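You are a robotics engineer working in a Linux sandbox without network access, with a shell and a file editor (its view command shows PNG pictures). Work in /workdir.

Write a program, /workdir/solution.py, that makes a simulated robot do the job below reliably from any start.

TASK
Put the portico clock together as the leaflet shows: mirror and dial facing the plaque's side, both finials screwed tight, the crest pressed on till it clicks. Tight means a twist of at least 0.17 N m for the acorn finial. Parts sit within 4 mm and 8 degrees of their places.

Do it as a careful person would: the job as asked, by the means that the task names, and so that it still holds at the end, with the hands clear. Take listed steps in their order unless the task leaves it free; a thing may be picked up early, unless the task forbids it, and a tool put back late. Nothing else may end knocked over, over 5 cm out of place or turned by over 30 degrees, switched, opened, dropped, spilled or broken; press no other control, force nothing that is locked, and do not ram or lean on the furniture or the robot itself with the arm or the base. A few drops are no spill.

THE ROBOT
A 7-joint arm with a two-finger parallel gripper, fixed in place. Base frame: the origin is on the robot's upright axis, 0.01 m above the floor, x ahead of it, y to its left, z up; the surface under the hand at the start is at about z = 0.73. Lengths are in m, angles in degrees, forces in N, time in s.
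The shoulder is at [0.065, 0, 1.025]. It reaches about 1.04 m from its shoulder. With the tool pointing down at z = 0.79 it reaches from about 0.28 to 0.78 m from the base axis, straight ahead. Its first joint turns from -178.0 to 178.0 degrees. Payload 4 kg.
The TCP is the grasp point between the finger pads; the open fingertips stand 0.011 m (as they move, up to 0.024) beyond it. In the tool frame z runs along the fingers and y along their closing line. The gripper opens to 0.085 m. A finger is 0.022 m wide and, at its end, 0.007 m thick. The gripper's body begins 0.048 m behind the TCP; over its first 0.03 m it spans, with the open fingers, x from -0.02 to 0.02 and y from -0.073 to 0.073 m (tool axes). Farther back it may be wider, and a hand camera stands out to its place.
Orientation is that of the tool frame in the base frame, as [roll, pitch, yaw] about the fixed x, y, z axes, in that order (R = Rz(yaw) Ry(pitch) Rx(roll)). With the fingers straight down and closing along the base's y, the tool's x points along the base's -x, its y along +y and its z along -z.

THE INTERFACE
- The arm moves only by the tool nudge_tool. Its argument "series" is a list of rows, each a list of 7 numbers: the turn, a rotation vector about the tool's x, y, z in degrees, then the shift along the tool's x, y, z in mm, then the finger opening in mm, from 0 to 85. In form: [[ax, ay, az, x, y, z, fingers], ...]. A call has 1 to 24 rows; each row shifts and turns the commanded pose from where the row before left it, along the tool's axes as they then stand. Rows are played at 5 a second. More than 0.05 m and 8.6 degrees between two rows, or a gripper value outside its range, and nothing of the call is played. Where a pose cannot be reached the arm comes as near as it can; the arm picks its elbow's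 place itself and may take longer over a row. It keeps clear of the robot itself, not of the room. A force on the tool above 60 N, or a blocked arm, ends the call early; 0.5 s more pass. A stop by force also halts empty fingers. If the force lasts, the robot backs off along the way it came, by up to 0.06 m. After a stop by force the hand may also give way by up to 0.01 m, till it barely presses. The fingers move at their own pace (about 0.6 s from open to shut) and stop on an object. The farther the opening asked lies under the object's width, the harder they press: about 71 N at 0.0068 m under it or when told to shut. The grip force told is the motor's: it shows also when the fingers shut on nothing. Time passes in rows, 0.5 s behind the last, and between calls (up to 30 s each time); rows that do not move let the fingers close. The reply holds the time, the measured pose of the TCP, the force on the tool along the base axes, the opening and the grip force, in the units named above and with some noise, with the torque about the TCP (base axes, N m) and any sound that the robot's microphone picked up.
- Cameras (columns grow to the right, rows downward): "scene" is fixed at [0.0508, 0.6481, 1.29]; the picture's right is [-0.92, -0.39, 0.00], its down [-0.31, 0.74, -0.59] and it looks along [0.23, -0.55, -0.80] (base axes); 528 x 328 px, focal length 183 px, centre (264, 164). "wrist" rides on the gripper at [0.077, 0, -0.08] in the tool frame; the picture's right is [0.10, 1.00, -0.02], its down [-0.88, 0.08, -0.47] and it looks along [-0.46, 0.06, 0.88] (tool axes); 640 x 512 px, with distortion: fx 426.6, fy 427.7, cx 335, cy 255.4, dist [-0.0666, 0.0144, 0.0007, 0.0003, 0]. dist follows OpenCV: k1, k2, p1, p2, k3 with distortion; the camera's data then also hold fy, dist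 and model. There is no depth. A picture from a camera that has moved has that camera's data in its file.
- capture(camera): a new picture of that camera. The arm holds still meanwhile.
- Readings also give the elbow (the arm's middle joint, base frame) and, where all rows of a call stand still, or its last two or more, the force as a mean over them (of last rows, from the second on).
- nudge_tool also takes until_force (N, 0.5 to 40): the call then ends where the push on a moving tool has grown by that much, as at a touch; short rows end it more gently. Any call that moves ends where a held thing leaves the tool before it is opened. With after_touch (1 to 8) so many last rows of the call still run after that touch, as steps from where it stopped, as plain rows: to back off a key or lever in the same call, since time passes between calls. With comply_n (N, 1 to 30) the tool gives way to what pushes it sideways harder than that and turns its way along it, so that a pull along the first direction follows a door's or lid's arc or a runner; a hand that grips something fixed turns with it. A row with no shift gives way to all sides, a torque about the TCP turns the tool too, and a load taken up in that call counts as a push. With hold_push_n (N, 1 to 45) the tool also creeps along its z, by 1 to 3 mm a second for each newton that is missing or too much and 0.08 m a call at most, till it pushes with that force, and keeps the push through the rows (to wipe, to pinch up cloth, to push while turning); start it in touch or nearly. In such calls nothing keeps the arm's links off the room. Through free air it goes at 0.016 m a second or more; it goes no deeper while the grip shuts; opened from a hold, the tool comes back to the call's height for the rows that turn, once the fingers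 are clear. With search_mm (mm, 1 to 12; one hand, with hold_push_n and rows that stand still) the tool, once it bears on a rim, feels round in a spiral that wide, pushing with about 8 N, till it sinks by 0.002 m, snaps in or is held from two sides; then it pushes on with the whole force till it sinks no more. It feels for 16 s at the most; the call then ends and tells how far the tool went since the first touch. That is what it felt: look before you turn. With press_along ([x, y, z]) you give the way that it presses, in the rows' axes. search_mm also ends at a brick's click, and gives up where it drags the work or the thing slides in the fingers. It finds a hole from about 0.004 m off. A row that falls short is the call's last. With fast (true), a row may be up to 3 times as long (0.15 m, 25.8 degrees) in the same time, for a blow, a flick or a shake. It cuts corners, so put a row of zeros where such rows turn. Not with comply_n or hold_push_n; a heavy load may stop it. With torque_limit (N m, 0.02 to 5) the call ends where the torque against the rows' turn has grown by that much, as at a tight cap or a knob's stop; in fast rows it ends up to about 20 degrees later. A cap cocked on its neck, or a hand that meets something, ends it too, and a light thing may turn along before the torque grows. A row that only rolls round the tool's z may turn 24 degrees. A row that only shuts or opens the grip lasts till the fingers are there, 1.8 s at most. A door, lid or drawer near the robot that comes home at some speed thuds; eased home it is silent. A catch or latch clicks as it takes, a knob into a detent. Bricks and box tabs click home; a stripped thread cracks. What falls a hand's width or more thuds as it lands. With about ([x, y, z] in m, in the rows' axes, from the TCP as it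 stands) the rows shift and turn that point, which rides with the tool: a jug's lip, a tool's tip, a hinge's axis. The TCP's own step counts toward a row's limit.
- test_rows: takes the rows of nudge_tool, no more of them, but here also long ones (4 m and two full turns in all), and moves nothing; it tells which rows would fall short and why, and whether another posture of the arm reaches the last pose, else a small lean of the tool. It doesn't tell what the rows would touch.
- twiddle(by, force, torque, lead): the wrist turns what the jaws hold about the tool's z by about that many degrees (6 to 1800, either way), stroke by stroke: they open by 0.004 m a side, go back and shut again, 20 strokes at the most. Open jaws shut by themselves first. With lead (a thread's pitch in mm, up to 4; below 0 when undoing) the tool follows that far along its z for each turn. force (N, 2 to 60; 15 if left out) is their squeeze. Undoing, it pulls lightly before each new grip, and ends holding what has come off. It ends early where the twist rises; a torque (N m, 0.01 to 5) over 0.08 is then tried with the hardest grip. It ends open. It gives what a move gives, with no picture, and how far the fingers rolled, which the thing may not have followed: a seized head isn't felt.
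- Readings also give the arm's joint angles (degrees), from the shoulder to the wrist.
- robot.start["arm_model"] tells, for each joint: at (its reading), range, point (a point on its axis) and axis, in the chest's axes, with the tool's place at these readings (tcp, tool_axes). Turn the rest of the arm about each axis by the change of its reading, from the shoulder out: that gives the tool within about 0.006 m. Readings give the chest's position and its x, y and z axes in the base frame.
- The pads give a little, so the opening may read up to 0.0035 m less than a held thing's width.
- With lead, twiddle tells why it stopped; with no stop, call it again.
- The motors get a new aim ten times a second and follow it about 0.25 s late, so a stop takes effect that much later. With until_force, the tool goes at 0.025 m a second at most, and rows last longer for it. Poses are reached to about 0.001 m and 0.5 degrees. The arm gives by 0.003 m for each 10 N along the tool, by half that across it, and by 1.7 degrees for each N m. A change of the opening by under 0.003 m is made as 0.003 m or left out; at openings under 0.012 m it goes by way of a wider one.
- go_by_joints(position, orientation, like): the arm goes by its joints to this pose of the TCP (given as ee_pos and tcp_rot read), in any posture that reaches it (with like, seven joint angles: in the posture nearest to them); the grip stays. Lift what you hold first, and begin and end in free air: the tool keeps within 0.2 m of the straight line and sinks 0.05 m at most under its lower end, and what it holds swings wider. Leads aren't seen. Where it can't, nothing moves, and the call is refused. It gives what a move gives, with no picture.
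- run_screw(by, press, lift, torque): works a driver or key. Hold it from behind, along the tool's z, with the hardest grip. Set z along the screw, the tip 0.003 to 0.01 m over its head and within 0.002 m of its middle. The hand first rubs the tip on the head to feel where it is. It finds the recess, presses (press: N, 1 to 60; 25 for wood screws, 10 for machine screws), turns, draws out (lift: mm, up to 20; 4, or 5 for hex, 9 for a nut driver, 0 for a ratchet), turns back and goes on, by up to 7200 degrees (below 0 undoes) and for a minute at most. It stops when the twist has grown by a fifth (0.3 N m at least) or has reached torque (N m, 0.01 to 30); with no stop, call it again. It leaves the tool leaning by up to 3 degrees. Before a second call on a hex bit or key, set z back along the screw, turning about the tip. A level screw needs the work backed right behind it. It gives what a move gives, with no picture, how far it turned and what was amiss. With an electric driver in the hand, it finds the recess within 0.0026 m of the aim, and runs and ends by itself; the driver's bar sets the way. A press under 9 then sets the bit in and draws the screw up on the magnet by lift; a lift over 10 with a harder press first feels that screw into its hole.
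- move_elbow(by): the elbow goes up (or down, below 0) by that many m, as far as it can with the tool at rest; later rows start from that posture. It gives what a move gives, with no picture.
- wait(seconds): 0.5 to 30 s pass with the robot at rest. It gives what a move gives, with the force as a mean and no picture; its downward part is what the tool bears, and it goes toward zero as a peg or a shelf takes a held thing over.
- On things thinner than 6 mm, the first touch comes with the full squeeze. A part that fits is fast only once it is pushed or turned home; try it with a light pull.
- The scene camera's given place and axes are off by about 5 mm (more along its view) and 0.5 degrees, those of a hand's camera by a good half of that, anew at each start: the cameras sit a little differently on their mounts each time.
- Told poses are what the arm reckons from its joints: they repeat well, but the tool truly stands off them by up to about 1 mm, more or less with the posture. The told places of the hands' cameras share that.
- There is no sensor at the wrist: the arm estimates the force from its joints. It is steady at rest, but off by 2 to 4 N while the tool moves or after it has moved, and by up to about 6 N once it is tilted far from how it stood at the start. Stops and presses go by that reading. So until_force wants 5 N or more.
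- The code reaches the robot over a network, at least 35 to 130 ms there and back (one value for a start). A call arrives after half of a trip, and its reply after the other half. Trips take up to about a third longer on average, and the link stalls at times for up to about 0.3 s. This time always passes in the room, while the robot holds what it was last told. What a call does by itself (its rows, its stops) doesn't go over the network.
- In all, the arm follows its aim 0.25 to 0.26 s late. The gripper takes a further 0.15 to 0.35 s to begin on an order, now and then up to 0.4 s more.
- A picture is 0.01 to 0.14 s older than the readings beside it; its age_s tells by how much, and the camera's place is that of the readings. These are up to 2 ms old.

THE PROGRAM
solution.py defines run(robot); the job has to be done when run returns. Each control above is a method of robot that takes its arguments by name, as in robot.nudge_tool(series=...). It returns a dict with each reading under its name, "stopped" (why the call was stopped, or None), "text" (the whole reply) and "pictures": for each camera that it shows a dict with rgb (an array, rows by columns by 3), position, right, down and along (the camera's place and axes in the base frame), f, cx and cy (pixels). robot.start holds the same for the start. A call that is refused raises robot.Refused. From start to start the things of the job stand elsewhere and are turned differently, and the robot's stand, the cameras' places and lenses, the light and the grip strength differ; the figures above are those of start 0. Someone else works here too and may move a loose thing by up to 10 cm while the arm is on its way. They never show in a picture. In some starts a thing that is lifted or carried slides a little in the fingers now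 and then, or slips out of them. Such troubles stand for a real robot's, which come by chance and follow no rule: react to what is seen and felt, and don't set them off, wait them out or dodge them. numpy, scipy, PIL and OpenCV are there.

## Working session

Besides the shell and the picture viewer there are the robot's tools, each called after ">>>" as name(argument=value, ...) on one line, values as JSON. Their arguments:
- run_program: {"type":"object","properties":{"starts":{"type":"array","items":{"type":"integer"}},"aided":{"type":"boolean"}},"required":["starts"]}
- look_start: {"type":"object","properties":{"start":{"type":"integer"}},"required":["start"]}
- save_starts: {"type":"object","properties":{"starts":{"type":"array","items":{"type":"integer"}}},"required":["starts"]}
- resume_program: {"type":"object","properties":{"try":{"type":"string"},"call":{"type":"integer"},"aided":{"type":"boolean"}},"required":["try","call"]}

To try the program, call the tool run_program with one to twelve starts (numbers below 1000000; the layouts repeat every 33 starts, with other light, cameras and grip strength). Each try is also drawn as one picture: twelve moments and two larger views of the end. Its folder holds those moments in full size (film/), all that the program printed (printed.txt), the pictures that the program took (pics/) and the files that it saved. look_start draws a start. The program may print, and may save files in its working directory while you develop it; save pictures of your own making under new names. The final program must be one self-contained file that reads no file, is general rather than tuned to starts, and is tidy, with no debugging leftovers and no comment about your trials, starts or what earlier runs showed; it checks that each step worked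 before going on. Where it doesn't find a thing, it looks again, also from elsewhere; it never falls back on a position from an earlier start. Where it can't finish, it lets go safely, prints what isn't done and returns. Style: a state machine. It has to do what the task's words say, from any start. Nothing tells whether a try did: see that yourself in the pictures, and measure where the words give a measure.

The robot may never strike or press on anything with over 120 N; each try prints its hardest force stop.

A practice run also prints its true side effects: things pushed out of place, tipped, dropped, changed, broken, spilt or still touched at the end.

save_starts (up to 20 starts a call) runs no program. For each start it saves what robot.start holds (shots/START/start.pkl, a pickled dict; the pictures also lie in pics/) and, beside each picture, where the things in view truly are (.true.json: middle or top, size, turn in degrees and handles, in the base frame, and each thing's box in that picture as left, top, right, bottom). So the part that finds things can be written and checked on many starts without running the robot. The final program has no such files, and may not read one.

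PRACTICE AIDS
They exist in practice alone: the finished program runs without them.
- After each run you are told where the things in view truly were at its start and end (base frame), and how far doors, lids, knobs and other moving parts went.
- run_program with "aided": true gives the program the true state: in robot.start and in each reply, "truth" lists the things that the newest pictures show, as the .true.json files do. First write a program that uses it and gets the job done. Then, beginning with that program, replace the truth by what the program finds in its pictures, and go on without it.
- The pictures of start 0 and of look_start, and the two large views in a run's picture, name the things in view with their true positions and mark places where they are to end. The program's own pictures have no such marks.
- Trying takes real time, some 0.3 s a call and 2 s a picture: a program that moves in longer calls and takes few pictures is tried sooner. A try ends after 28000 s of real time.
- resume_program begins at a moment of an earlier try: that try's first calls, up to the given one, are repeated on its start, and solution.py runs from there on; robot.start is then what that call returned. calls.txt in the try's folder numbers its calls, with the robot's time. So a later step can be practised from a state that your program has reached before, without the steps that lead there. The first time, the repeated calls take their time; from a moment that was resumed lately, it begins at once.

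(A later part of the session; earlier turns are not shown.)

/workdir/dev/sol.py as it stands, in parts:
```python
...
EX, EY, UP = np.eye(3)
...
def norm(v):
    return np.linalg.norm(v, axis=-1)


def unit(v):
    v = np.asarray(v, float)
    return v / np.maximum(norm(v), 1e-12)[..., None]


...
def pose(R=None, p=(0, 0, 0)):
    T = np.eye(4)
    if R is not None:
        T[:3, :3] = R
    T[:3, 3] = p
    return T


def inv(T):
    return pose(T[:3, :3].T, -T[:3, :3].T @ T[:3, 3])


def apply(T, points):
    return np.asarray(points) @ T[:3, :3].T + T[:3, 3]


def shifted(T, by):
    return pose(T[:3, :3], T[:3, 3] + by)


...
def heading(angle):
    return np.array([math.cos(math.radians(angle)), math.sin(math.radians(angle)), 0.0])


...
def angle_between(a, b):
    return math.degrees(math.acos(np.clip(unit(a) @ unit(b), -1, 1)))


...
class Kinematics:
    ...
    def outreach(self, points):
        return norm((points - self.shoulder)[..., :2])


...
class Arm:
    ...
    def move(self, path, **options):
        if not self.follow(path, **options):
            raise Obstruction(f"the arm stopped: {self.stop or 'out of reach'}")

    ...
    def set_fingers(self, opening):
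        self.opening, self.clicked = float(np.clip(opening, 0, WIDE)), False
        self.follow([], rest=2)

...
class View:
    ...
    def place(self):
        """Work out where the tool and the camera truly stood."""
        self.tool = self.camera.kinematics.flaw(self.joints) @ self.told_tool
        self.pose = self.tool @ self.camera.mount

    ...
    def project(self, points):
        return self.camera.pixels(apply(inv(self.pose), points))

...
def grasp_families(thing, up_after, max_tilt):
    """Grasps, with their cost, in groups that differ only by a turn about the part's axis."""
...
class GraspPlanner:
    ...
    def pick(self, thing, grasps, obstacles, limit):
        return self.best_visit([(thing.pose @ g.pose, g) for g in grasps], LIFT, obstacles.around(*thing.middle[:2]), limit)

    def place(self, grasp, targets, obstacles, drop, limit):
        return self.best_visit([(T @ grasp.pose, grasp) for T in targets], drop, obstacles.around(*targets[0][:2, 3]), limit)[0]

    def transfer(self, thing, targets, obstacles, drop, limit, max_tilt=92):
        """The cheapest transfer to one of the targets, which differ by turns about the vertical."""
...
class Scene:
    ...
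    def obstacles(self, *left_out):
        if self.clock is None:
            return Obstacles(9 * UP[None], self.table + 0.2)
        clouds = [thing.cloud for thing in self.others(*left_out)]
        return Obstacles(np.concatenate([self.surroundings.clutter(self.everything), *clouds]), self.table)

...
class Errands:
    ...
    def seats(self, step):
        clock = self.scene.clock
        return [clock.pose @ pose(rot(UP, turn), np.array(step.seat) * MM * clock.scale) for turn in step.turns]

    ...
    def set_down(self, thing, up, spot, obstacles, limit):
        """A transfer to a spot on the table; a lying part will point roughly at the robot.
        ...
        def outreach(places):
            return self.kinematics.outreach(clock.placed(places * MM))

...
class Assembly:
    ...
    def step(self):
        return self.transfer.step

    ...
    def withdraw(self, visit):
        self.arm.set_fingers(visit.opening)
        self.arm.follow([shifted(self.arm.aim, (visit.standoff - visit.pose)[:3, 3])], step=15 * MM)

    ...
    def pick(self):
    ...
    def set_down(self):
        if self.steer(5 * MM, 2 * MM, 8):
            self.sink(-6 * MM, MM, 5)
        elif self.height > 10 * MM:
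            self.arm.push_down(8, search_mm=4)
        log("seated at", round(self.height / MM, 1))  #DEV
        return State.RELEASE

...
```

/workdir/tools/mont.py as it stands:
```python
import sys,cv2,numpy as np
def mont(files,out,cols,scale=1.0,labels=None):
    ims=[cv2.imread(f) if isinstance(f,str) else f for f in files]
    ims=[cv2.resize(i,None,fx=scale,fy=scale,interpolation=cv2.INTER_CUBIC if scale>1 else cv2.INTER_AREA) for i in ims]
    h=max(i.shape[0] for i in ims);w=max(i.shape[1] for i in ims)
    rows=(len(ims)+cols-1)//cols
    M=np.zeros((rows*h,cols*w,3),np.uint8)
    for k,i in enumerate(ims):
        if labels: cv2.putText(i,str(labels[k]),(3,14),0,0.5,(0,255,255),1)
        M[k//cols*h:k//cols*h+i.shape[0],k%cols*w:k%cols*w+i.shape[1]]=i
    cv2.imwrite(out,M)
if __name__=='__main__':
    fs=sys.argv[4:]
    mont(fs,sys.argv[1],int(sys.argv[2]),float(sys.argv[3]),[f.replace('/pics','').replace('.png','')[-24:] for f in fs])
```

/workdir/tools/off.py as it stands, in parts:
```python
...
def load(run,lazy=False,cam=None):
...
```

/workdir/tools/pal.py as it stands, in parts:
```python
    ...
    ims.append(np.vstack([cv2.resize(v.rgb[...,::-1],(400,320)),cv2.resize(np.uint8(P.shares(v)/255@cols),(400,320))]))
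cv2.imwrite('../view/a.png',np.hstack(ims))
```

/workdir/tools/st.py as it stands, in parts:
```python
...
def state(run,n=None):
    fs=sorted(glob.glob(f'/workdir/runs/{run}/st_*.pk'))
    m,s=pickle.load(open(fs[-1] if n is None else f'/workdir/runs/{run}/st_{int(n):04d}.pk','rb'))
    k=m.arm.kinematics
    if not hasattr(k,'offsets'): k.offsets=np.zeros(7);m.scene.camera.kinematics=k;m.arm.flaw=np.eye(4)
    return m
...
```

View /workdir/runs/026_start164/film.png

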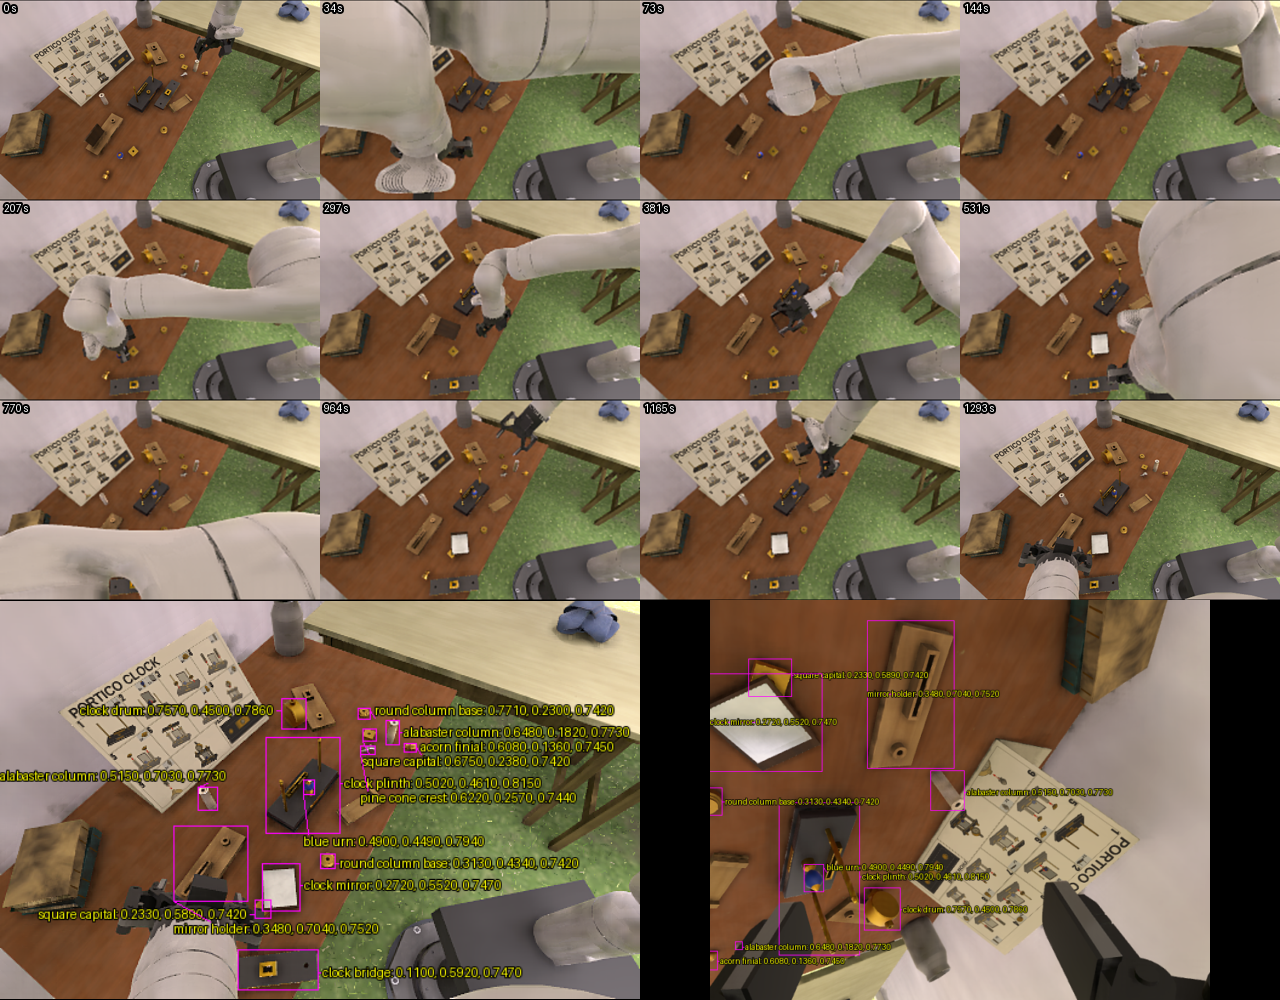

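```bash
cd /workdir && awk '/^== /{n=substr($3,2)+0} n>=100&&n<=232' runs/026_start164/log.txt | grep -v '^  #\|REFUSED\|^route\|^load planar' | sed 's/ cpu.*//' | cut -c1-130 | head -110
```

```text
== LIFT @101
== CARRY @102
slip 0.0 0.76 | [0.0,-0.1,-0.0,-0.0,-0.0,-0.0] 0.77 was 0.73
   truth urn [0.2, -1.7, -0.2] tilt 0.0 0 yaw -14.6 -42.0 
clock 0.65 [-0.8,0.4,0.0,0.0,0.0,0.0]
   truth plinth [-0.2, -1.4, 0.2] tilt 0.0 0 yaw -44.5 -44.0 
== INSERT @105
entered -6.0 aside 0.4
seated at -0.2
== RELEASE @110
== CHECK @112
clock 0.66 [0.2,0.1,0.0,0.0,0.0,-0.0]
glimpse [-0.2,-0.5,0.0,0.0,-0.0,-5.9] 0.71
   truth urn [-0.2, -1.8, -0.1] tilt 0.0 0 yaw -14.5 -41.0 
== CHOOSE @113
PLAN mirror ('mirror', False, 0, 78, [6.0, 15.0, 15.0, 0.8, 0.5])
   truth mirror [0.9, -0.7, 0.1] tilt 0.0 0 yaw 142.2 142.0 
== CHOOSE @119
PLAN mirror ('mirror', False, 0, 78, [6.0, 15.0, 15.0, 0.9, 0.5])
== PICK @119
standoff [-1.1 -0.2  0.2] 0.78
grip 77.5 77.5 52.7 [-0.2,0.7,-0.6,-0.0,0.1,-0.1] 0.79
   truth mirror [0.1, -1.1, 0.0] tilt 0.1 0 yaw 142.2 142.0 
== LIFT @127
== CARRY @128
slip 0.1 0.81 | [-0.0,-0.0,0.3,-0.2,0.1,-0.0] 0.84 was 0.79
   truth mirror [-0.3, -1.3, 0.1] tilt 0.1 0 yaw 153.8 154.0 
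== SET_DOWN @131
seated at -0.6
== RELEASE @133
== CHOOSE @135
PLAN mirror ('mirror', True, 0, 6, [0.0, 0.0, 0.0, 0.0, 0.0])
== CHOOSE @141
PLAN mirror ('mirror', False, 81, 78, [6.7, 3.9, 5.0, 1.7, 0.6])
   truth mirror [0.4, -2.1, -0.3] tilt 81.5 82 yaw 151.3 151.0 
== CHOOSE @145
PLAN mirror ('mirror', False, 81, 78, [6.7, 3.9, 5.0, 1.7, 0.6])
== PICK @145
standoff [-0.2  0.5 -0.2] 0.66
grip 77.5 65.4 0.7 [-0.3,0.5,-0.8,-0.1,0.3,-0.0] 0.19
   truth mirror [8.9, 2.0, 0.3] tilt 81.4 86 yaw 151.4 151.0 
TROUBLE PICK the fingers didn't close on the mirror as planned
== RECOVER @153
== CHOOSE @154
PLAN mirror ('mirror', False, 81, 78, [6.7, 3.9, 5.0, 1.7, 0.6])
   truth mirror [-0.0, -1.0, 0.3] tilt 98.5 81 yaw -29.1 151.0 
== CHOOSE @161
PLAN mirror ('mirror', False, 98, 78, [9.9, 13.5, 76.5, 1.6, 1.4])
== PICK @161
standoff [-0.3  0.1  0. ] 0.59
grip 77.5 77.5 52.3 [0.7,0.5,-0.8,-0.1,0.3,0.3] 0.39
   truth mirror [-0.1, -1.8, 0.3] tilt 98.6 81 yaw -29.4 151.0 
== LIFT @168
== CARRY @169
slip 0.1 0.53 | [0.2,0.4,-0.2,0.8,0.3,0.0] 0.59 was 0.39
   truth mirror [0.5, -1.5, 0.5] tilt 7.9 172 yaw -161.2 19.0 
== SET_DOWN @173
seated at 0.1
== RELEASE @175
== CHOOSE @177
PLAN mirror ('mirror', True, 8, 6, [0.2, 8.5, 0.0, 0.0, 0.0])
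== CHOOSE @184
PLAN mirror None
   truth mirror [0.9, -2.7, 0.7] tilt 90.0 90 yaw -161.1 19.0 
== CHOOSE @192
PLAN mirror None
== SHOVE @192
== CHOOSE @197
PLAN mirror ('mirror', False, 90, 78, [9.9, 10.0, 80.0, 1.1, 1.5])
   truth mirror [0.4, -3.0, 0.7] tilt 90.0 90 yaw 20.3 20.0 
== CHOOSE @203
PLAN mirror ('mirror', False, 90, 78, [9.2, 15.0, 75.0, 0.7, 1.3])
== PICK @203
standoff [-0.4  0.7  1. ] 0.53
grip 77.5 77.5 52.4 [-0.2,-0.1,-0.3,-0.3,-0.1,0.4] 0.48
   truth mirror [1.1, -1.7, 2.2] tilt 90.0 90 yaw 19.9 20.0 
== LIFT @210
== CARRY @211
slip 0.0 0.76 | [0.2,-0.1,0.1,-0.1,-0.4,0.0] 0.8 was 0.48
   truth mirror [-1.9, 0.4, 1.0] tilt 0.4 1 yaw 78.9 79.0 
== SET_DOWN @214
seated at 1.2
== RELEASE @216
== CHOOSE @218
PLAN mirror ('mirror', True, 0, 6, [0.0, 0.0, 0.0, 0.0, 0.0])
== CHOOSE @232
PLAN mirror None
== SURVEY @232
clock 0.64 [0.3,-0.2,-0.0,0.0,0.0,0.1]
missing ['mirror'] holders 3
```

```bash
cd /workdir && cat dev/m64*.py
```

```text
# ------------------------------------------------------------------------------------------------
# Deciding what to move next
# ------------------------------------------------------------------------------------------------
# How far from the shoulder the rods, the plinth's middle and the wrist may be for all steps to be in reach.
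ROD_REACH, MIDDLE_REACH, WRIST_REACH = 0.66, 0.645, 0.7
# The hand has to lean to lower a base past urn and mirror, which puts the wrist at one of these places (mm).
WRIST_PLACES = np.array([(ROD_X, -200, 0), (ROD_X + 140, 140, 0)])
EASY_REACH = 0.53
LATE = ("finial", "drum", "crest")  # taken when the clock already stands tall
MAX_TILT = {"finial": 1, "crest": 46}
# How costly a visit may be: a comfortable one, and one that is taken for want of a better.
LIMITS = (3.5, 12)


class Errands:
    """Plans transfers: onto the clock, to a spot for a new grasp, or out of the way."""

    def __init__(self, scene):
        self.scene, self.kinematics, self.planner = scene, scene.kinematics, GraspPlanner(scene.router)
        self.berth = None

    def next_transfer(self, steps):
        """The next transfer toward one of the steps, which take the same kind of part; or None."""
        scene = self.scene
        transfer = not scene.clock.seats and self.overreach(scene.clock) > 0 and self.bring_plinth_near()
        if transfer:
            return transfer
        self.berth = fallback = None
        for part in scene.parts:
            transfer = self.next_for(part, steps) if part.kind == steps[0].kind else None
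            if transfer and transfer.step:
                return transfer
            fallback = fallback or transfer
        return fallback

    def adjusted(self, transfer, T, grasp_pose):
        """The transfer ending at a new tool pose, after the part has slipped or the clock has shifted."""
        grasp = Grasp(grasp_pose, transfer.grasp.width)
        place = self.planner.place(grasp, [T @ inv(grasp_pose)], self.scene.obstacles(), transfer.depth + HOVER, LIMITS[1])
        if place is None:
            raise Trouble("the hand has no room at the part's place as it holds it now")
        return replace(transfer, grasp=grasp, place=place)

    def next_for(self, thing, steps):
        """The next transfer on a part's way to one of the steps, or None."""
        steps = sorted(steps, key=lambda step: norm(self.seats(step)[0][:3, 3] - thing.middle))
        for limit, step in itertools.product(LIMITS, steps):
            upright = thing.at(np.eye(4))
            access = functools.partial(self.access, upright, step, limit=limit)
            if access(self.scene.obstacles(thing)):
                transfer = self.unblocked(thing, functools.partial(self.toward, thing, step, limit=limit))
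            else:
                transfer = self.unblocked(thing, access)
            if transfer:
                return transfer
        return None

    def unblocked(self, thing, plan, waiting=()):
        """What `plan` finds among the obstacles, or else a transfer that takes a part out of its way."""
        scene, waiting = self.scene, (*waiting, thing)
        transfer = plan(scene.obstacles(thing))
        movable = [other for other in scene.parts if other not in waiting]
        while not transfer and movable and len(waiting) < 3:
            wish = plan(scene.obstacles(thing, *movable))
            if not wish:
                break
            blocker = min(movable, key=functools.partial(self.room_beside, wish))
            if self.room_beside(wish, blocker) >= Obstacles.FAR:
                break
            transfer = self.away(blocker, waiting)
            movable.remove(blocker)
        return transfer

    def room_beside(self, transfer, other):
        obstacles = Obstacles(other.cloud, 0)
        return min(min(*obstacles.hand_room(T, visit.opening), obstacles.arm_room(T, *self.kinematics.forward(visit.posture)[1:]))
                   for visit in (transfer.pick, transfer.place) if visit for T in (visit.pose, visit.standoff))

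    def seats(self, step):
        clock = self.scene.clock
        return [clock.pose @ pose(rot(UP, turn), np.array(step.seat) * MM * clock.scale) for turn in step.turns]

    def access(self, thing, step, obstacles, limit):
        """The second half of a transfer: some way to put the part in its place."""
        for cost, (grasp, *_) in grasp_families(thing, (0, 0, 1), MAX_TILT.get(thing.kind, 92)):
            place = self.planner.place(grasp, self.seats(step), obstacles, step.depth * thing.scale + HOVER, limit)
            if place and min(obstacles.hand_height(shifted(grasp.pose, obstacles.table * UP), grasp.width)) > MM:
                return Transfer(thing, grasp, None, place, cost)
        return None

    def toward(self, thing, step, obstacles, limit, regrasps=2):
        """The first transfer of the shortest chain that takes the part to its place."""
        direct = self.planner.transfer(thing, self.seats(step), obstacles, step.depth * thing.scale + HOVER,
                                       limit, MAX_TILT.get(thing.kind, 92))
        if direct:
            return replace(direct, step=step, depth=step.depth * thing.scale)
        for further, up, spot in itertools.product(range(regrasps), self.rests(thing), self.spots(thing) if regrasps else ()):
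            first = self.set_down(thing, up, spot, obstacles, limit)
            if first and self.toward(thing.at(first.target).rested(up, spot[2]), step, obstacles, limit, further):
                return first
        return None

    @staticmethod
    def rests(thing):
        """The ways up to set a part down: those nearer to upright, but not on a peg, and last the present one."""
        spins = {"bridge": (0, 180), "mirror": (0,), "drum": (0,)}.get(thing.kind, range(0, 360, 90))
        if thing.kind in ROUND and abs(thing.up[2]) < 0.9:
            spins = [bearing(thing.up) - 90]
        ups = {tuple((rot(UP, spin) @ up).round(6)) for up in RESTS[thing.kind] for spin in spins
               if up[2] < 0.99 or thing.kind not in ("urn", "crest")}
        present = min(ups, key=lambda up: angle_between(up, thing.up))
        nearer = [up for up in ups if angle_between(up, UP) < angle_between(present, UP) - 30]
        return [*sorted(nearer, key=lambda up: -up[2]), present]

    def spots(self, thing, shunned=()):
        """A few free places on the table within easy reach, the best first."""
        scene = self.scene
        breadth = min(thing.radius, 0.05)
        floor = scene.surroundings.floor(scene.everything)
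        cells = scene.surroundings.centres((floor > breadth + 0.02)[None])
        taken = [scene.obstacles(thing).sparse] + [berth.cloud for berth in self.sweep(self.berth)]
        room = cKDTree(np.concatenate(taken)[:, :2]).query(cells[:, :2])[0] - breadth
        costs = 0.08 / room.clip(0.001, 0.14) + (abs(self.kinematics.outreach(cells) - EASY_REACH) / 0.13) ** 4
        costs += norm(cells - thing.middle) + 0.02 / floor[floor > breadth + 0.02]
        for other in shunned:
            costs += 20 * (other.radius + 0.15 - norm((cells - other.middle)[:, :2])).clip(0)
        spots = []
        for i in np.argsort(costs):
            if room[i] > 0.015 and len(spots) < 4 and all(norm(cells[i] - spot) > 0.08 for spot in spots):
                spots.append(cells[i])
        return [tuple(spot) for spot in spots]

    @functools.lru_cache(64)
    def set_down(self, thing, up, spot, obstacles, limit):
        """A transfer to a spot on the table; a lying part will point roughly at the robot.

        The hand can tip a part by little more than a right angle there: the part drops the rest of the way."""
        short = np.clip(angle_between(up, thing.up) - 90, 0, 12)
        resting = thing.at(pose(turning(rot(np.cross(up, thing.up), short) @ up, UP)))
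        centred = shifted(resting.pose, -np.r_[resting.middle[:2], resting.bottom])
        inward = bearing(self.kinematics.shoulder - spot) - bearing(resting.pose[:3, 2])
        turns = range(-75, 76, 15) if abs(up[2]) < 0.99 else range(0, 360, 15)
        targets = [pose(rot(UP, inward + turn), spot) @ centred for turn in turns]
        targets = [T for T in targets if obstacles.load_room(thing.at(T).cloud) > 10 * MM]
        return self.planner.transfer(thing, targets, obstacles, HOVER, limit) if targets else None

    def away(self, thing, waiting):
        """A transfer that takes a part away from the clock and from the parts that wait for room."""
        def plan(obstacles):
            options = itertools.product(LIMITS, self.spots(thing, (self.scene.clock, *waiting)))
            return next(filter(None, (self.set_down(thing, self.rests(thing)[-1], spot, obstacles, limit)
                                      for limit, spot in options)), None)

        return self.unblocked(thing, plan, waiting)

    def shove(self, kind):
        """A push on a part that can't be gripped where it lies, or else on the clock beside it; or None."""
        scene = self.scene
        plans = (self.unblocked(pushed, functools.partial(self.push_apart, part, pushed))
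                 for part in scene.parts if part.kind == kind for pushed in (part, scene.clock))
        return next(filter(None, plans), None)

    def push_apart(self, part, pushed, obstacles):
        """The push that leaves the part the least hemmed in, if there is one that helps."""
        scene, obstacles = self.scene, obstacles.around(*pushed.middle[:2], 0.22 + pushed.radius)
        walls = thinned_cloud(obstacles.points if pushed is part else pushed.cloud, 5 * MM) - part.bottom * UP
        walls, footprint = walls[walls[:, 2] > 4 * MM], cKDTree(part.cloud[:, :2])
        body, floor = thinned_cloud(pushed.cloud, 3 * MM) + 4 * MM * UP, scene.surroundings.floor(scene.everything)
        least = min(0.7 * obstacles.load_room(body), 3 * MM)

        def awkwardness(shift):
            moved = pushed.moved(pose(None, shift))
            apart = footprint.query((walls - shift if pushed is part else walls + shift)[:, :2])[0]
            far = abs(self.kinematics.outreach(moved.middle) - EASY_REACH) / 0.18
            barred = floor[scene.surroundings.index(moved.middle)[1:]] < 0.04 or (pushed is not part and self.overreach(moved) > 0)
            return ((walls[:, 2].clip(max=0.12) + 0.03) / (apart + 0.01)).max(initial=0) + far ** 3 + 9 * barred * shift.any()

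        shifts = [length * heading(direction) for length in (0.03, 0.06, 0.1) for direction in range(0, 360, 10)]
        for shift in sorted(shifts, key=awkwardness):
            if awkwardness(shift) > awkwardness(0 * shift) - 0.4:
                break
            free = all(obstacles.load_room(body + by) > least for by in np.linspace(shift, 0, 12))
            transfer = free and self.planner.push(pushed, shift, obstacles, LIMITS[1])
            if transfer:
                return transfer
        return None

    def overreach(self, clock):
        """How much too far away the clock stands."""
        def outreach(places):
            return self.kinematics.outreach(clock.placed(places * MM))

        wrist = max(outreach(WRIST_PLACES * [side, 1, 1]).min() for side in (1, -1))
        return max(wrist - WRIST_REACH, *outreach(np.outer([-ROD_X, 0, ROD_X], EX)) - [ROD_REACH, MIDDLE_REACH, ROD_REACH])

    def sweep(self, berth):
        clock = self.scene.clock
        return [] if berth is None else [clock.at(blend(clock.pose, berth, t)) for t in (0.33, 0.67, 1)]

    def in_the_way(self, berth):
        """The things that the plinth would come close to on its way to a berth."""
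        def apart(clock, thing):
            return norm((abs(clock.local(thing.core[::5]))[:, :2] - clock.shape.solids[0].high[:2]).clip(0)).min()

        def needed(thing):
            return min((40 if thing.kind in LATE else 12) * MM, 0.9 * apart(self.scene.clock, thing))

        return [thing for thing in self.scene.things if norm(thing.middle - berth[:3, 3]) < 0.25 + thing.radius
                and min(apart(clock, thing) for clock in self.sweep(berth)) <= needed(thing)]

    def berths(self):
        """Places within reach to slide the plinth to, those with the least ado first."""
        scene, clock, options = self.scene, self.scene.clock, []
        steps = np.arange(-0.16, 0.161, 0.01)
        for x, y, turn in itertools.product(steps, steps, (0, -9, 9, -18, 18, -27, 27)):
            berth = pose(rot(UP, turn) @ clock.pose[:3, :3], clock.pose[:3, 3] + [x, y, 0])
            if -0.03 < self.overreach(clock.at(berth)) < -6 * MM:
                options.append((math.hypot(x, y) / 0.03 + abs(turn) / 60, berth))
        floor, clear = scene.surroundings.floor(scene.everything), []
        for cost, berth in sorted(options, key=lambda option: option[0])[:150]:
            hit = self.in_the_way(berth)
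            under = scene.surroundings.area(clock.at(berth).placed(clock.shape.hull))
            if np.mean(floor[under] > 0) > 0.98 and all(thing in scene.parts for thing in hit):
                clear.append((cost + len(hit), berth))
        return [berth for _, berth in sorted(clear, key=lambda option: option[0])]

    def slide(self, obstacles):
        """A transfer that draws the plinth to its berth by the urn's socket."""
        clock, best = self.scene.clock, None
        socket_place = pose(None, np.array([0, SOCKET_Y, 0]) * MM * clock.scale)
        own = clock.cloud[norm((clock.cloud - (clock.pose @ socket_place)[:3, 3])[:, :2]) > 25 * MM]
        for cost, (grasp,) in grasp_families(clock, (0, 0, 1), 35):
            grasp = Grasp(socket_place @ grasp.pose, grasp.width)
            pick = self.planner.place(grasp, [clock.pose], obstacles.plus(own), 0, LIMITS[1])
            place = pick and self.planner.place(
                grasp, [self.berth], obstacles.plus(apply(self.berth @ inv(clock.pose), own)), 0, LIMITS[1])
            if place and self.scene.router.line(pick.pose, place.pose, pick.posture):
                transfer = Transfer(clock, grasp, pick, place, cost + pick.cost + place.cost)
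                best = transfer if best is None or transfer.cost < best.cost else best
            if best and cost > best.cost - 0.5:
                break
        return best

    def bring_plinth_near(self):
        """The next transfer toward having the plinth within reach, or None."""
        for self.berth in [self.berth] * (self.berth is not None) + self.berths()[:12:3]:
            blockers = self.in_the_way(self.berth)
            transfer = self.away(blockers[0], ()) if blockers else self.unblocked(self.scene.clock, self.slide)
            if transfer:
                return transfer
        return None
```

```bash
cd /workdir && awk '/^== /{n=substr($3,2)+0} (n>=131&&n<=135)||(n>=214&&n<=218)' runs/026_start164/log.txt | grep '^  #' | cut -c1-150 | grep -v '#22[2-9]\|#23'; cat tools/pics.py tools/st.py | head -50; ls runs/026_start164/pics | sed -n 38,50p | tr '\n' ' '
```

```text
  #132 nudge4 {'until_force': 8} t278.8/460 p[0.3296,0.549,0.8383] F[2.4,-0.9,0.4] M0.28 w77.5/53 q[60,43,-6,86,7,36,-5] 
  #133 nudge12 {'until_force': 5} t281.7/463 p[0.3298,0.5493,0.8321] F[1.1,-0.1,0.6] M0.15 w77.5/53 q[60,44,-6,86,7,36,-5] stopped in row 12: the forc
  #134 nudge2  t282.9/463 p[0.3298,0.5492,0.832] F[1.17,0.04,-0.02] M0.15 w85.1/0 q[60,44,-6,86,7,36,-5] 
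  #135 nudge4  t284.2/464 p[0.3235,0.5374,0.8803] F[0.6,1.8,-0.9] M-0.02 w85.1/0 q[60,38,-6,86,7,41,-5] 
  #136 nudge24  t289.9/468 p[0.2546,0.5032,0.9159] F[-1.6,-0.1,-1.1] M0.03 w85.1/0 q[80,34,-11,98,54,54,46] 
  #137 nudge3  t291.1/469 p[0.2466,0.5077,0.9293] F[0.8,0.1,-1.4] M-0.01 w85.1/0 q[83,34,-12,99,59,56,52] 
  #138 capture v44
  #139 nudge24  t296.6/472 p[0.272,0.4021,0.8518] F[-0.3,-0.5,-0.4] M-0.07 w85.1/0 q[63,36,4,94,-6,56,-33] 
  #140 nudge20  t301.2/474 p[0.4,0.466,0.9165] F[1.2,-1.2,-1.2] M-0.11 w85.1/0 q[45,39,18,91,-61,62,-112] 
  #141 capture v45
  #215 nudge5 {'until_force': 8} t485.8/687 p[0.3148,0.5542,0.8348] F[-3.0,1.4,0.2] M-0.1 w77.5/53 q[108,76,31,66,43,73,-129] 
  #216 nudge12 {'until_force': 5} t487.9/689 p[0.3149,0.5541,0.8304] F[-2.3,2.4,2.3] M-0.23 w77.5/53 q[108,76,31,66,43,73,-130] stopped in row 8: the 
  #217 nudge2  t489.2/690 p[0.3149,0.5541,0.8304] F[-2.41,2.27,1.99] M-0.22 w85.1/0 q[108,76,31,66,43,73,-129] 
  #218 nudge4  t490.6/691 p[0.2679,0.5632,0.844] F[-1.6,2.4,-0.4] M-0.16 w85.1/0 q[108,75,22,62,48,82,-131] 
  #219 nudge15  t494.5/693 p[0.2145,0.499,0.9016] F[1.1,2.5,-1.9] M-0.06 w85.1/0 q[90,35,-7,103,59,54,-43] 
  #220 capture v68
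  #221 nudge17  t499.3/696 p[0.3602,0.5494,0.9537] F[-0.7,-1.7,0.6] M-0.13 w85.1/0 q[48,56,-14,38,-8,93,-53] 
"""pics.py RUN call call ... : montage of the captures at those calls"""
from off import *
r=sys.argv[1];d=f'/workdir/runs/{r}'
calls=[int(m[1]) for l in open(d+'/log.txt') if (m:=re.match(r'  #(\d+) capture',l))]
fs=sorted(glob.glob(d+'/pics/*_wrist.png'),key=lambda f:int(os.path.basename(f).split('_')[0]))[-len(calls):]
sel=[min(range(len(calls)),key=lambda i:abs(calls[i]-int(a)-.1)) for a in sys.argv[2:]]
mont([fs[i] for i in sel],'/workdir/view/a.png',min(len(sel),3),.6 if len(sel)>2 else .9,[calls[i] for i in sel])
from off import *
import time
def state(run,n=None):
    fs=sorted(glob.glob(f'/workdir/runs/{run}/st_*.pk'))
    m,s=pickle.load(open(fs[-1] if n is None else f'/workdir/runs/{run}/st_{int(n):04d}.pk','rb'))
    k=m.arm.kinematics
    if not hasattr(k,'offsets'): k.offsets=np.zeros(7);m.scene.camera.kinematics=k;m.arm.flaw=np.eye(4)
    return m
def views(run,m,a,b):
    return load(run,(a,b),m.scene.camera)[1]
def true_things(V,kind): return {tuple(t['centre']):t for v in V for t in v.truth or [] if SH.get(t['name'])==kind}
044_wrist.png 047_wrist.json 047_wrist.png 050_wrist.json 050_wrist.png 054_wrist.json 054_wrist.png 058_wrist.json 058_wrist.png 062_wrist.json 062_wrist.png 065_wrist.json 065_wrist.png 
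```

```bash
cd /workdir && grep -h "PLAN .*'mirror', False" runs/0*/log.txt | wc -l; grep -l "PLAN .*'mirror', False" runs/0*/log.txt; sed -n 1,173p dev/m22*.py | sed -n '/^RESTS\|^# The ways/,/^class Thing/p'; cat tools/off.py | head -40
```

```text
12
runs/021_start140/log.txt
runs/025_start164/log.txt
runs/026_start164/log.txt
RESTS = {"urn": tipped(0, 80, 99), "base": tipped(0, 180, 90, 122), "column": tipped(0, 90),
         "capital": tipped(0, 180, 90, 61), "bridge": tipped(0, 90, 140, 180), "finial": tipped(102, 0),
         "crest": tipped(83, 91, 0),
         "drum": tipped(0, 90, -90, sideways=(58, 90, 120)), "mirror": tipped(0, 90, -90, sideways=(90,))}


@dataclass(frozen=True)
class Step:
    """A part's place on the plinth (mm), and the height at which it meets its rod or socket."""

    kind: str
    seat: tuple
    mouth: float
    turns: tuple = tuple(range(0, 360, 15))

    @property
    def depth(self):
        return (self.mouth - self.seat[2]) * MM


def on_both_rods(kind, height, **options):
    return [Step(kind, (x, 0, height), ROD_TOP, **options) for x in (-ROD_X, ROD_X)]


LEAFLET = (
    [Step("urn", (0, SOCKET_Y, 33.3), 43.8)],
    [Step("mirror", (0, 21.2, 31), 45.8, (0,))],
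    on_both_rods("base", 31, turns=tuple(range(0, 360, 5))),
    on_both_rods("column", 47),
    on_both_rods("capital", 127, turns=(0, 90, 180, 270)),
    [Step("bridge", (0, 0, 143), ROD_TOP, (0, 180))],
    on_both_rods("finial", 156),
    [Step("drum", (0, 0, 156.6), 170, (0,))],
    [Step("crest", (0, 0, 253.8), 263.9)],
)


@dataclass(eq=False)
class Thing:
"""offline helpers"""
import sys,glob,pickle,re,os
sys.path[:0]=['/workdir/dev','/workdir/tools']
from sol import *
from mont import mont
np.set_printoptions(precision=2,suppress=True,linewidth=200)
SH={'clock plinth':'plinth','round column base':'base','alabaster column':'column','square capital':'capital','clock bridge':'bridge','clock mirror':'mirror','blue urn':'urn','clock drum':'drum','acorn finial':'finial','pine cone crest':'crest','mirror holder':'mirror holder','bridge rest':'bridge rest','movement holder':'movement holder','leaflet':'leaflet'}
def load(run,lazy=False,cam=None):
    d=f'/workdir/runs/{run}';recs=[]
    with open(d+'/views.pk','rb') as f:
        while True:
            try: recs.append(pickle.load(f))
            except EOFError: break
    fs=sorted(glob.glob(d+'/pics/*_wrist.png'),key=lambda f:int(os.path.basename(f).split('_')[0]))[-len(recs):]
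    views=[]
    for (n,p,r,tr),f in zip(recs,fs):
        if lazy and not lazy[0]<=n<=lazy[1]: continue
        p['rgb']=cv2.imread(f)[...,::-1].copy()
        T=pose(Rotation.from_euler('xyz',r['tcp_rot'],degrees=True).as_matrix(),r['ee_pos'])
        cam=cam or Camera(p,T,Kinematics(pickle.load(open('/workdir/shots/0/start.pkl','rb'))))
        v=View(p,cam,np.array(r['joint angles']),r['grip_width']);v.truth=tr;v.call=n;v.reading=r;v.file=f;views.append(v)
    return cam,views
def looks(run):
    out={};cur=None
    for l in open(f'/workdir/runs/{run}/log.txt'):
        if l.startswith('LOOK'): cur=SH.get(re.match(r'LOOK (.+?) \d',l)[1],'other')
        m=re.search(r'capture v(\d+)',l)
        if m: out.setdefault(cur,[]).append(int(m[1]))
    return out
def show(E): return np.r_[E[:3,3]*1e3,rotvec(E[:3,:3])]
def crop(v,things,size=420,centre=None,rad=None,gain=1.0,draw=True,others=()):
    c=things[0].middle if centre is None else centre; rad=rad or things[0].radius*1.15
    p=v.project(c); r=rad/apply(inv(v.pose),c)[2]*v.camera.focal[0]; k=size/2/r
    im=cv2.warpAffine(v.rgb[...,::-1],np.array([[k,0,size/2-k*p[0]],[0,k,size/2-k*p[1]]]),(size,size),flags=cv2.INTER_CUBIC)
    im=np.uint8(np.clip(255*(im/255.*gain)**0.8,0,255))
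    for t in things if draw else ():
        pts=t.placed(t.shape.edges(t.local(v.eye),rad/40)[0]);pts=pts[in_sight(pts,v,[o for o in [*things,*others] if o is not t])]
        for q in (v.project(pts)-p)*k+size/2:
            if 0<=q[0]<size-1 and 0<=q[1]<size-1: im[int(q[1]):int(q[1])+2,int(q[0]):int(q[0])+2]=(255,255,0)
    return im
```

```bash
cd /workdir/tools && cat > leaf.py <<'E'
from off import *
ims=[]
for run in sys.argv[1:]:
    cam,V=load(run,(0,140));L=[t for v in V for t in v.truth or [] if t['name']=='leaflet']
    if not L: print(run,'none');continue
    t=L[0];c=np.array(t['centre']);best=None
    x=heading(t['yaw']);n=np.cross(x,UP)
    if n@c>0: x,n=-x,-n
    up=unit(UP*math.cos(math.radians(25))-n*math.sin(math.radians(25)))
    u,w=np.meshgrid(np.linspace(-.22,.22,640),np.linspace(.16,-.16,466))
    P=c+u[...,None]*x+w[...,None]*up
    for v in V:
        Q=P[::40,::40].reshape(-1,3);loc=apply(inv(v.pose),Q)
        if (loc[:,2]<.05).any(): continue
        p=v.project(Q);ok=(p[:,0]>0)&(p[:,0]<640)&(p[:,1]>0)&(p[:,1]<400)&(abs(loc[:,:2]/loc[:,2:]).max(1)<1)
        s=ok.mean()**3*(unit(v.eye-c)@np.cross(x,up))/norm(v.eye-c)**2
        if best is None or s>best[0]: best=s,v
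    v=best[1];p=np.float32(v.project(P.reshape(-1,3)).reshape(466,640,2))
    im=cv2.remap(v.rgb[...,::-1],p,None,cv2.INTER_CUBIC);im=np.uint8(np.clip(im*(230/np.percentile(im,90)),0,255));cv2.putText(im,run,(5,15),0,.5,(0,0,255),1);ims.append(im)
while len(ims)%2: ims.append(0*ims[0])
cv2.imwrite('../view/a.png',np.vstack([np.hstack(ims[i:i+2]) for i in range(0,len(ims),2)]))
E
python3 leaf.py 026_start163 026_start164 026_start157 026_start153 025_start160 024_start149
```

```text
(no output)
```

View /workdir/view/a.png

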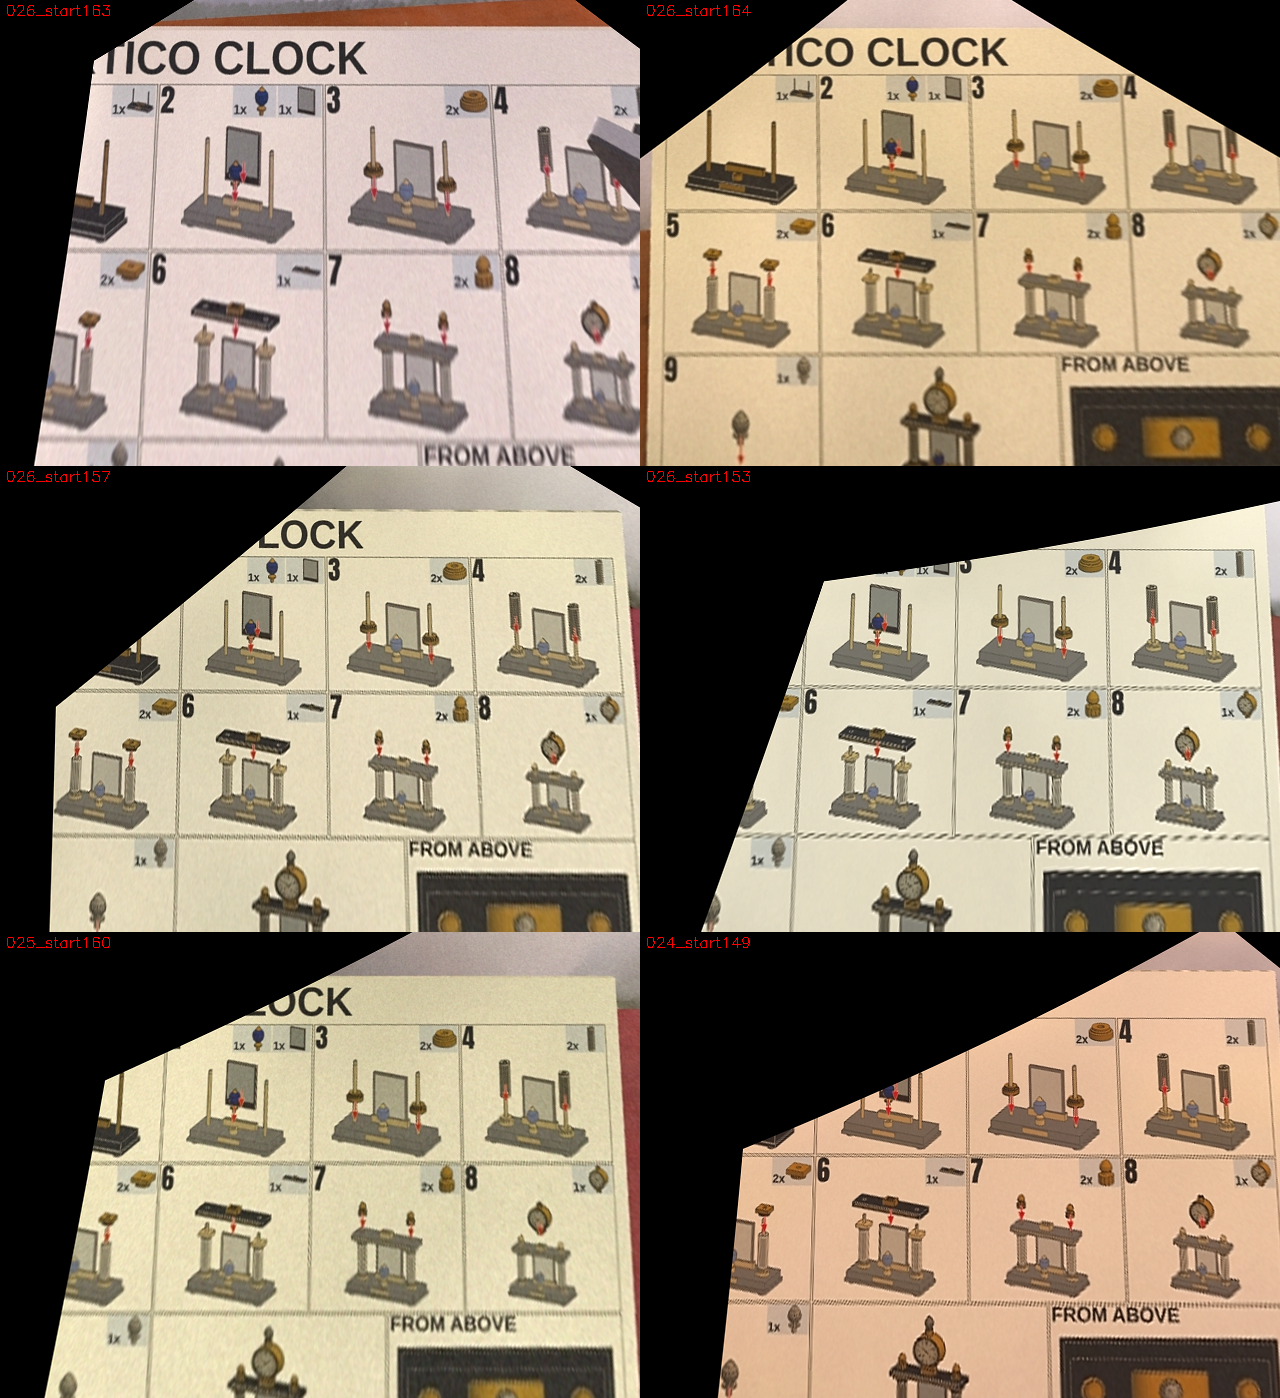

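```bash
cd /workdir/tools; grep -h "PLAN mirror\|PLAN .*'mirror'" ../runs/021_start140/log.txt ../runs/025_start164/log.txt | cut -c1-80; cat > t1.py <<'E'
from st import *
for run,n in [('026_start164',119),('026_start164',145),('026_start164',161),('026_start164',192),('026_start164',203)]:
    m=state(run,n);sc=m.scene;er=m.errands;th=[p for p in sc.parts if p.kind=='mirror'][0];step=m.todo[0]
    print(n,th.middle,th.tilt,er.kinematics.outreach(th.middle))
    for limit in (3.5,12,50):
        t=er.planner.transfer(th,er.seats(step),sc.obstacles(th),step.depth*th.scale+HOVER,limit,92)
        print('  ',limit,t and (t.cost,t.grasp.width,angle_between(t.pick.pose[:3,2],-UP),angle_between(t.place.pose[:3,2],-UP),t.pick.cost,t.place.cost))
    ob=sc.obstacles(th);out=[]
    for cost,gs in grasp_families(th,(0,0,1),92):
        if gs[0].width<.02: continue
        pk,g=er.planner.pick(th,gs,ob,12);pl=er.planner.place(gs[0],er.seats(step),ob,step.depth*th.scale+HOVER,12)
        out.append((round(math.degrees(math.atan2(gs[0].pose[1,2],-gs[0].pose[2,2]))),int(gs[0].pose[0,1]>0),pk and round(pk.cost,1),pl and round(pl.cost,1)))
    print('   ',[o for o in sorted(out,key=lambda o:o[:2]) if o[2] or o[3]])
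E
python3 t1.py | sed 's/np.float64//g; s/None/-/g; s/, /,/g'
```

```text
PLAN mirror ('mirror', False, 0, 75, [6.0, 25.0, 25.0, 0.7, 0.3])
PLAN mirror None
PLAN mirror None
PLAN mirror ('mirror', False, 0, 75, [6.0, 25.0, 25.0, 0.7, 0.3])
PLAN mirror ('mirror', True, 0, 6, [0.0, 0.0, 0.0, 0.0, 0.0])
PLAN mirror ('mirror', True, 0, 6, [0.0, 0.0, 0.0, 0.0, 0.0])
PLAN mirror ('mirror', False, 0, 78, [6.0, 15.0, 15.0, 0.9, 0.5])
PLAN mirror ('mirror', False, 0, 78, [6.0, 15.0, 15.0, 0.9, 0.5])
PLAN mirror ('mirror', True, 0, 6, [0.0, 0.0, 0.0, 0.0, 0.0])
PLAN mirror ('mirror', True, 0, 6, [0.0, 0.0, 0.0, 0.0, 0.0])
PLAN mirror ('mirror', True, 2, 6, [0.1, 2.3, 0.0, 0.0, 0.0])
119 [0.32 0.73 0.8 ] 0.0 0.770262108167212
   3.5 -
   12 -
   50 -
    [(-75,0,(1.4),-),(-75,1,(1.7),-),(-70,0,(1.4),-),(-70,1,(1.7),-),(-65,0,(1.4),-),(-65,1,(1.7),-),(-60,0,(1.5),-),(-60,1,(1.6),-),(-55,0,(1.5),-),(-55,1,(1.5),-),(-50,0,(1.4),-),(-50,1,(1.4),-),(-45,0,(1.1),-),(-45,1,(1.1),-),(-40,0,(0.9),-),(-40,1,(0.9),-),(-35,0,(0.8),-),(-35,1,(0.8),-),(-30,0,(0.7),-),(-30,1,(0.7),-),(-25,0,(0.6),-),(-25,1,(0.7),-),(-20,0,(0.6),-),(-20,1,(0.9),-),(-15,0,(0.9),-),(-15,1,(1.3),-)]
145 [0.35 0.6  0.75] 81.46651366334648 0.6632428911603824
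   3.5 -
   12 -
   50 -
    []
161 [0.34 0.59 0.75] 98.45867509751591 0.6561077856283062
   3.5 -
   12 -
   50 -
    [(-90,1,(1.5),-),(-85,1,(1.6),-),(-80,1,(2.8),-)]
192 [0.31 0.6  0.74] 89.99999999999999 0.6497727235686678
   3.5 -
   12 -
   50 -
    []
203 [0.32 0.57 0.74] 89.99999999999999 0.6313965585497571
   3.5 -
   12 -
   50 -
    [(-90,0,(0.5),-),(-90,1,(0.5),-),(-85,0,(0.5),-),(-85,1,(0.5),-),(-80,0,(0.6),-),(-80,1,(0.6),-),(-75,0,(0.7),-),(-75,1,(0.7),-),(-70,0,(0.8),-),(-70,1,(0.8),-),(-65,0,(0.9),-),(-65,1,(0.9),-),(-60,0,(1.2),-),(-60,1,(1.2),-),(-55,0,(1.6),-),(-55,1,(1.6),-),(-50,1,(2.9),-)]
```

```bash
cd /workdir && cat > exp.py <<'E'
def tr(tag):
    t=[t for t in robot.r.capture(camera='wrist')['truth'] if t['name']=='clock mirror']
    print(tag,t and (t[0]['centre'],t[0]['tilt']),arm.reply['contact_force'],arm.reply['ee_pos'],arm.width)
tr('hover');m.set_down();tr('down')
arm.set_fingers(m.transfer.place.opening);tr('open')
arm.robot.wait(seconds=1);tr('waited')
m.withdraw(m.transfer.place);tr('away')
E
echo "026_start164 131 /workdir/exp.py" > resume.txt; sed -n 129,134p runs/026_start164/calls.txt | cut -c1-100
```

```text
129 276.1 s nudge_tool
130 277.2 s nudge_tool
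131 277.3 s capture
132 278.8 s nudge_tool
133 281.7 s nudge_tool
134 282.9 s nudge_tool
```

>>> resume_program(try="026_start164", call=131, aided=true)

```text
start 164: the program ran to its end; ended at 287 s after 11 calls; force stops 0; side effects: none; picture: runs/027_start164/film.png
truly, at the start (base frame, m): clock plinth middle [0.529, 0.489, 0.815], turned -41.0 degrees; round column base middle [0.313, 0.434, 0.742], turned -143.0 degrees; alabaster column middle [0.515, 0.703, 0.773], turned -160.0 degrees; square capital middle [0.239, 0.584, 0.742], turned 37.0 degrees; round column base middle [0.771, 0.23, 0.742], turned -15.0 degrees; alabaster column middle [0.648, 0.182, 0.773], turned 49.0 degrees; square capital middle [0.675, 0.238, 0.742], turned -36.0 degrees; clock bridge middle [0.509, 0.374, 0.747], turned 139.0 degrees; clock mirror middle [0.316, 0.727, 0.802], turned 142.0 degrees; blue urn middle [0.227, 0.637, 0.762], turned -59.0 degrees; clock drum middle [0.757, 0.45, 0.786], turned 31.0 degrees; acorn finial middle [0.168, 0.7, 0.745], turned -28.0 degrees; acorn finial middle [0.608, 0.136, 0.745], turned 68.0 degrees; pine cone crest middle [0.622, 0.257, 0.744], turned 178.0 degrees; bridge rest middle [0.442, 0.321, 0.741], turned -65.0 degrees; movement holder middle [0.826, 0.383, 0.749], turned 11.0 degrees
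truly, at the end (base frame, m): clock plinth middle [0.502, 0.461, 0.815], turned -44.0 degrees; round column base middle [0.313, 0.434, 0.742], turned -143.0 degrees; alabaster column middle [0.515, 0.703, 0.773], turned -160.0 degrees; square capital middle [0.239, 0.584, 0.742], turned 37.0 degrees; clock bridge middle [0.11, 0.592, 0.747], turned -95.0 degrees; clock mirror middle [0.345, 0.597, 0.745], turned 154.0 degrees; blue urn middle [0.49, 0.449, 0.794], turned -41.0 degrees; clock drum middle [0.757, 0.45, 0.786], turned 31.0 degrees; acorn finial middle [0.168, 0.7, 0.745], turned -28.0 degrees; mirror holder middle [0.348, 0.704, 0.752], turned -38.0 degrees; bridge rest middle [0.442, 0.321, 0.741], turned -65.0 degrees
hover ([0.33, 0.551, 0.8], 0) [1.4, -0.6, -0.6] [0.3296, 0.5488, 0.8457] 0.0775
down ([0.33, 0.551, 0.787], 0) [-0.1, 0.0, 0.4] [0.3297, 0.5492, 0.832] 0.0775
open ([0.345, 0.597, 0.745], 81) [0.0, 0.1, 0.1] [0.3297, 0.5492, 0.832] 0.0851
waited ([0.345, 0.597, 0.745], 82) [0.0, 0.1, 0.1] [0.3297, 0.5492, 0.832] 0.0851
away ([0.345, 0.597, 0.745], 82) [-1.0, -0.3, -1.1] [0.3232, 0.5369, 0.8803] 0.0851
```

```bash
cd /workdir && cat > exp.py <<'E'
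def tr(tag):
    t=[t for t in robot.r.capture(camera='wrist')['truth'] if t['name']=='clock mirror']
    print(tag,t and (t[0]['centre'],t[0]['tilt']),arm.reply['contact_force'],round(arm.width*1e3,1),arm.grip_force)
    return t and t[0]['tilt']<20
W=m.transfer.grasp.width
for trial in range(4):
    m.set_down()
    for d in (-6,-3,0,3,7.5):
        arm.set_fingers(W+d*MM)
        if trial==0 or d>7: ok=tr(d)
    if not ok: break
    arm.set_fingers(W-SQUEEZE);arm.move([shifted(arm.aim,14*MM*UP)],step=4*MM)
E
```

```text
(no output)
```

>>> resume_program(try="026_start164", call=131, aided=true)

```text
start 164: the program ran to its end; ended at 288 s after 12 calls; force stops 0; side effects: none; picture: runs/028_start164/film.png
truly, at the start (base frame, m): clock plinth middle [0.529, 0.489, 0.815], turned -41.0 degrees; round column base middle [0.313, 0.434, 0.742], turned -143.0 degrees; alabaster column middle [0.515, 0.703, 0.773], turned -160.0 degrees; square capital middle [0.239, 0.584, 0.742], turned 37.0 degrees; round column base middle [0.771, 0.23, 0.742], turned -15.0 degrees; alabaster column middle [0.648, 0.182, 0.773], turned 49.0 degrees; square capital middle [0.675, 0.238, 0.742], turned -36.0 degrees; clock bridge middle [0.509, 0.374, 0.747], turned 139.0 degrees; clock mirror middle [0.316, 0.727, 0.802], turned 142.0 degrees; blue urn middle [0.227, 0.637, 0.762], turned -59.0 degrees; clock drum middle [0.757, 0.45, 0.786], turned 31.0 degrees; acorn finial middle [0.168, 0.7, 0.745], turned -28.0 degrees; acorn finial middle [0.608, 0.136, 0.745], turned 68.0 degrees; pine cone crest middle [0.622, 0.257, 0.744], turned 178.0 degrees; bridge rest middle [0.442, 0.321, 0.741], turned -65.0 degrees; movement holder middle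 [0.826, 0.383, 0.749], turned 11.0 degrees
truly, at the end (base frame, m): clock plinth middle [0.502, 0.461, 0.815], turned -44.0 degrees; round column base middle [0.313, 0.434, 0.742], turned -143.0 degrees; alabaster column middle [0.515, 0.703, 0.773], turned -160.0 degrees; square capital middle [0.239, 0.584, 0.742], turned 37.0 degrees; clock bridge middle [0.11, 0.592, 0.747], turned -95.0 degrees; clock mirror middle [0.347, 0.598, 0.745], turned 151.0 degrees; clock drum middle [0.757, 0.45, 0.786], turned 31.0 degrees; acorn finial middle [0.168, 0.7, 0.745], turned -28.0 degrees; mirror holder middle [0.347, 0.704, 0.752], turned -38.0 degrees; bridge rest middle [0.442, 0.321, 0.741], turned -65.0 degrees; leaflet middle [0.73, 0.743, 0.867], turned -47.0 degrees
-6 ([0.331, 0.552, 0.787], 0) [-0.2, -0.8, 0.4] 77.5 53.1
-3 ([0.331, 0.552, 0.787], 0) [-0.3, -0.4, 0.1] 77.5 22.8
0 ([0.332, 0.554, 0.787], 3) [-0.3, -0.4, 0.4] 77.5 1.8
3 ([0.347, 0.598, 0.745], 82) [-0.3, -0.3, 0.4] 80.6 0.1
7.5 ([0.347, 0.598, 0.745], 82) [-0.3, -0.3, 0.4] 85.1 0.1
```

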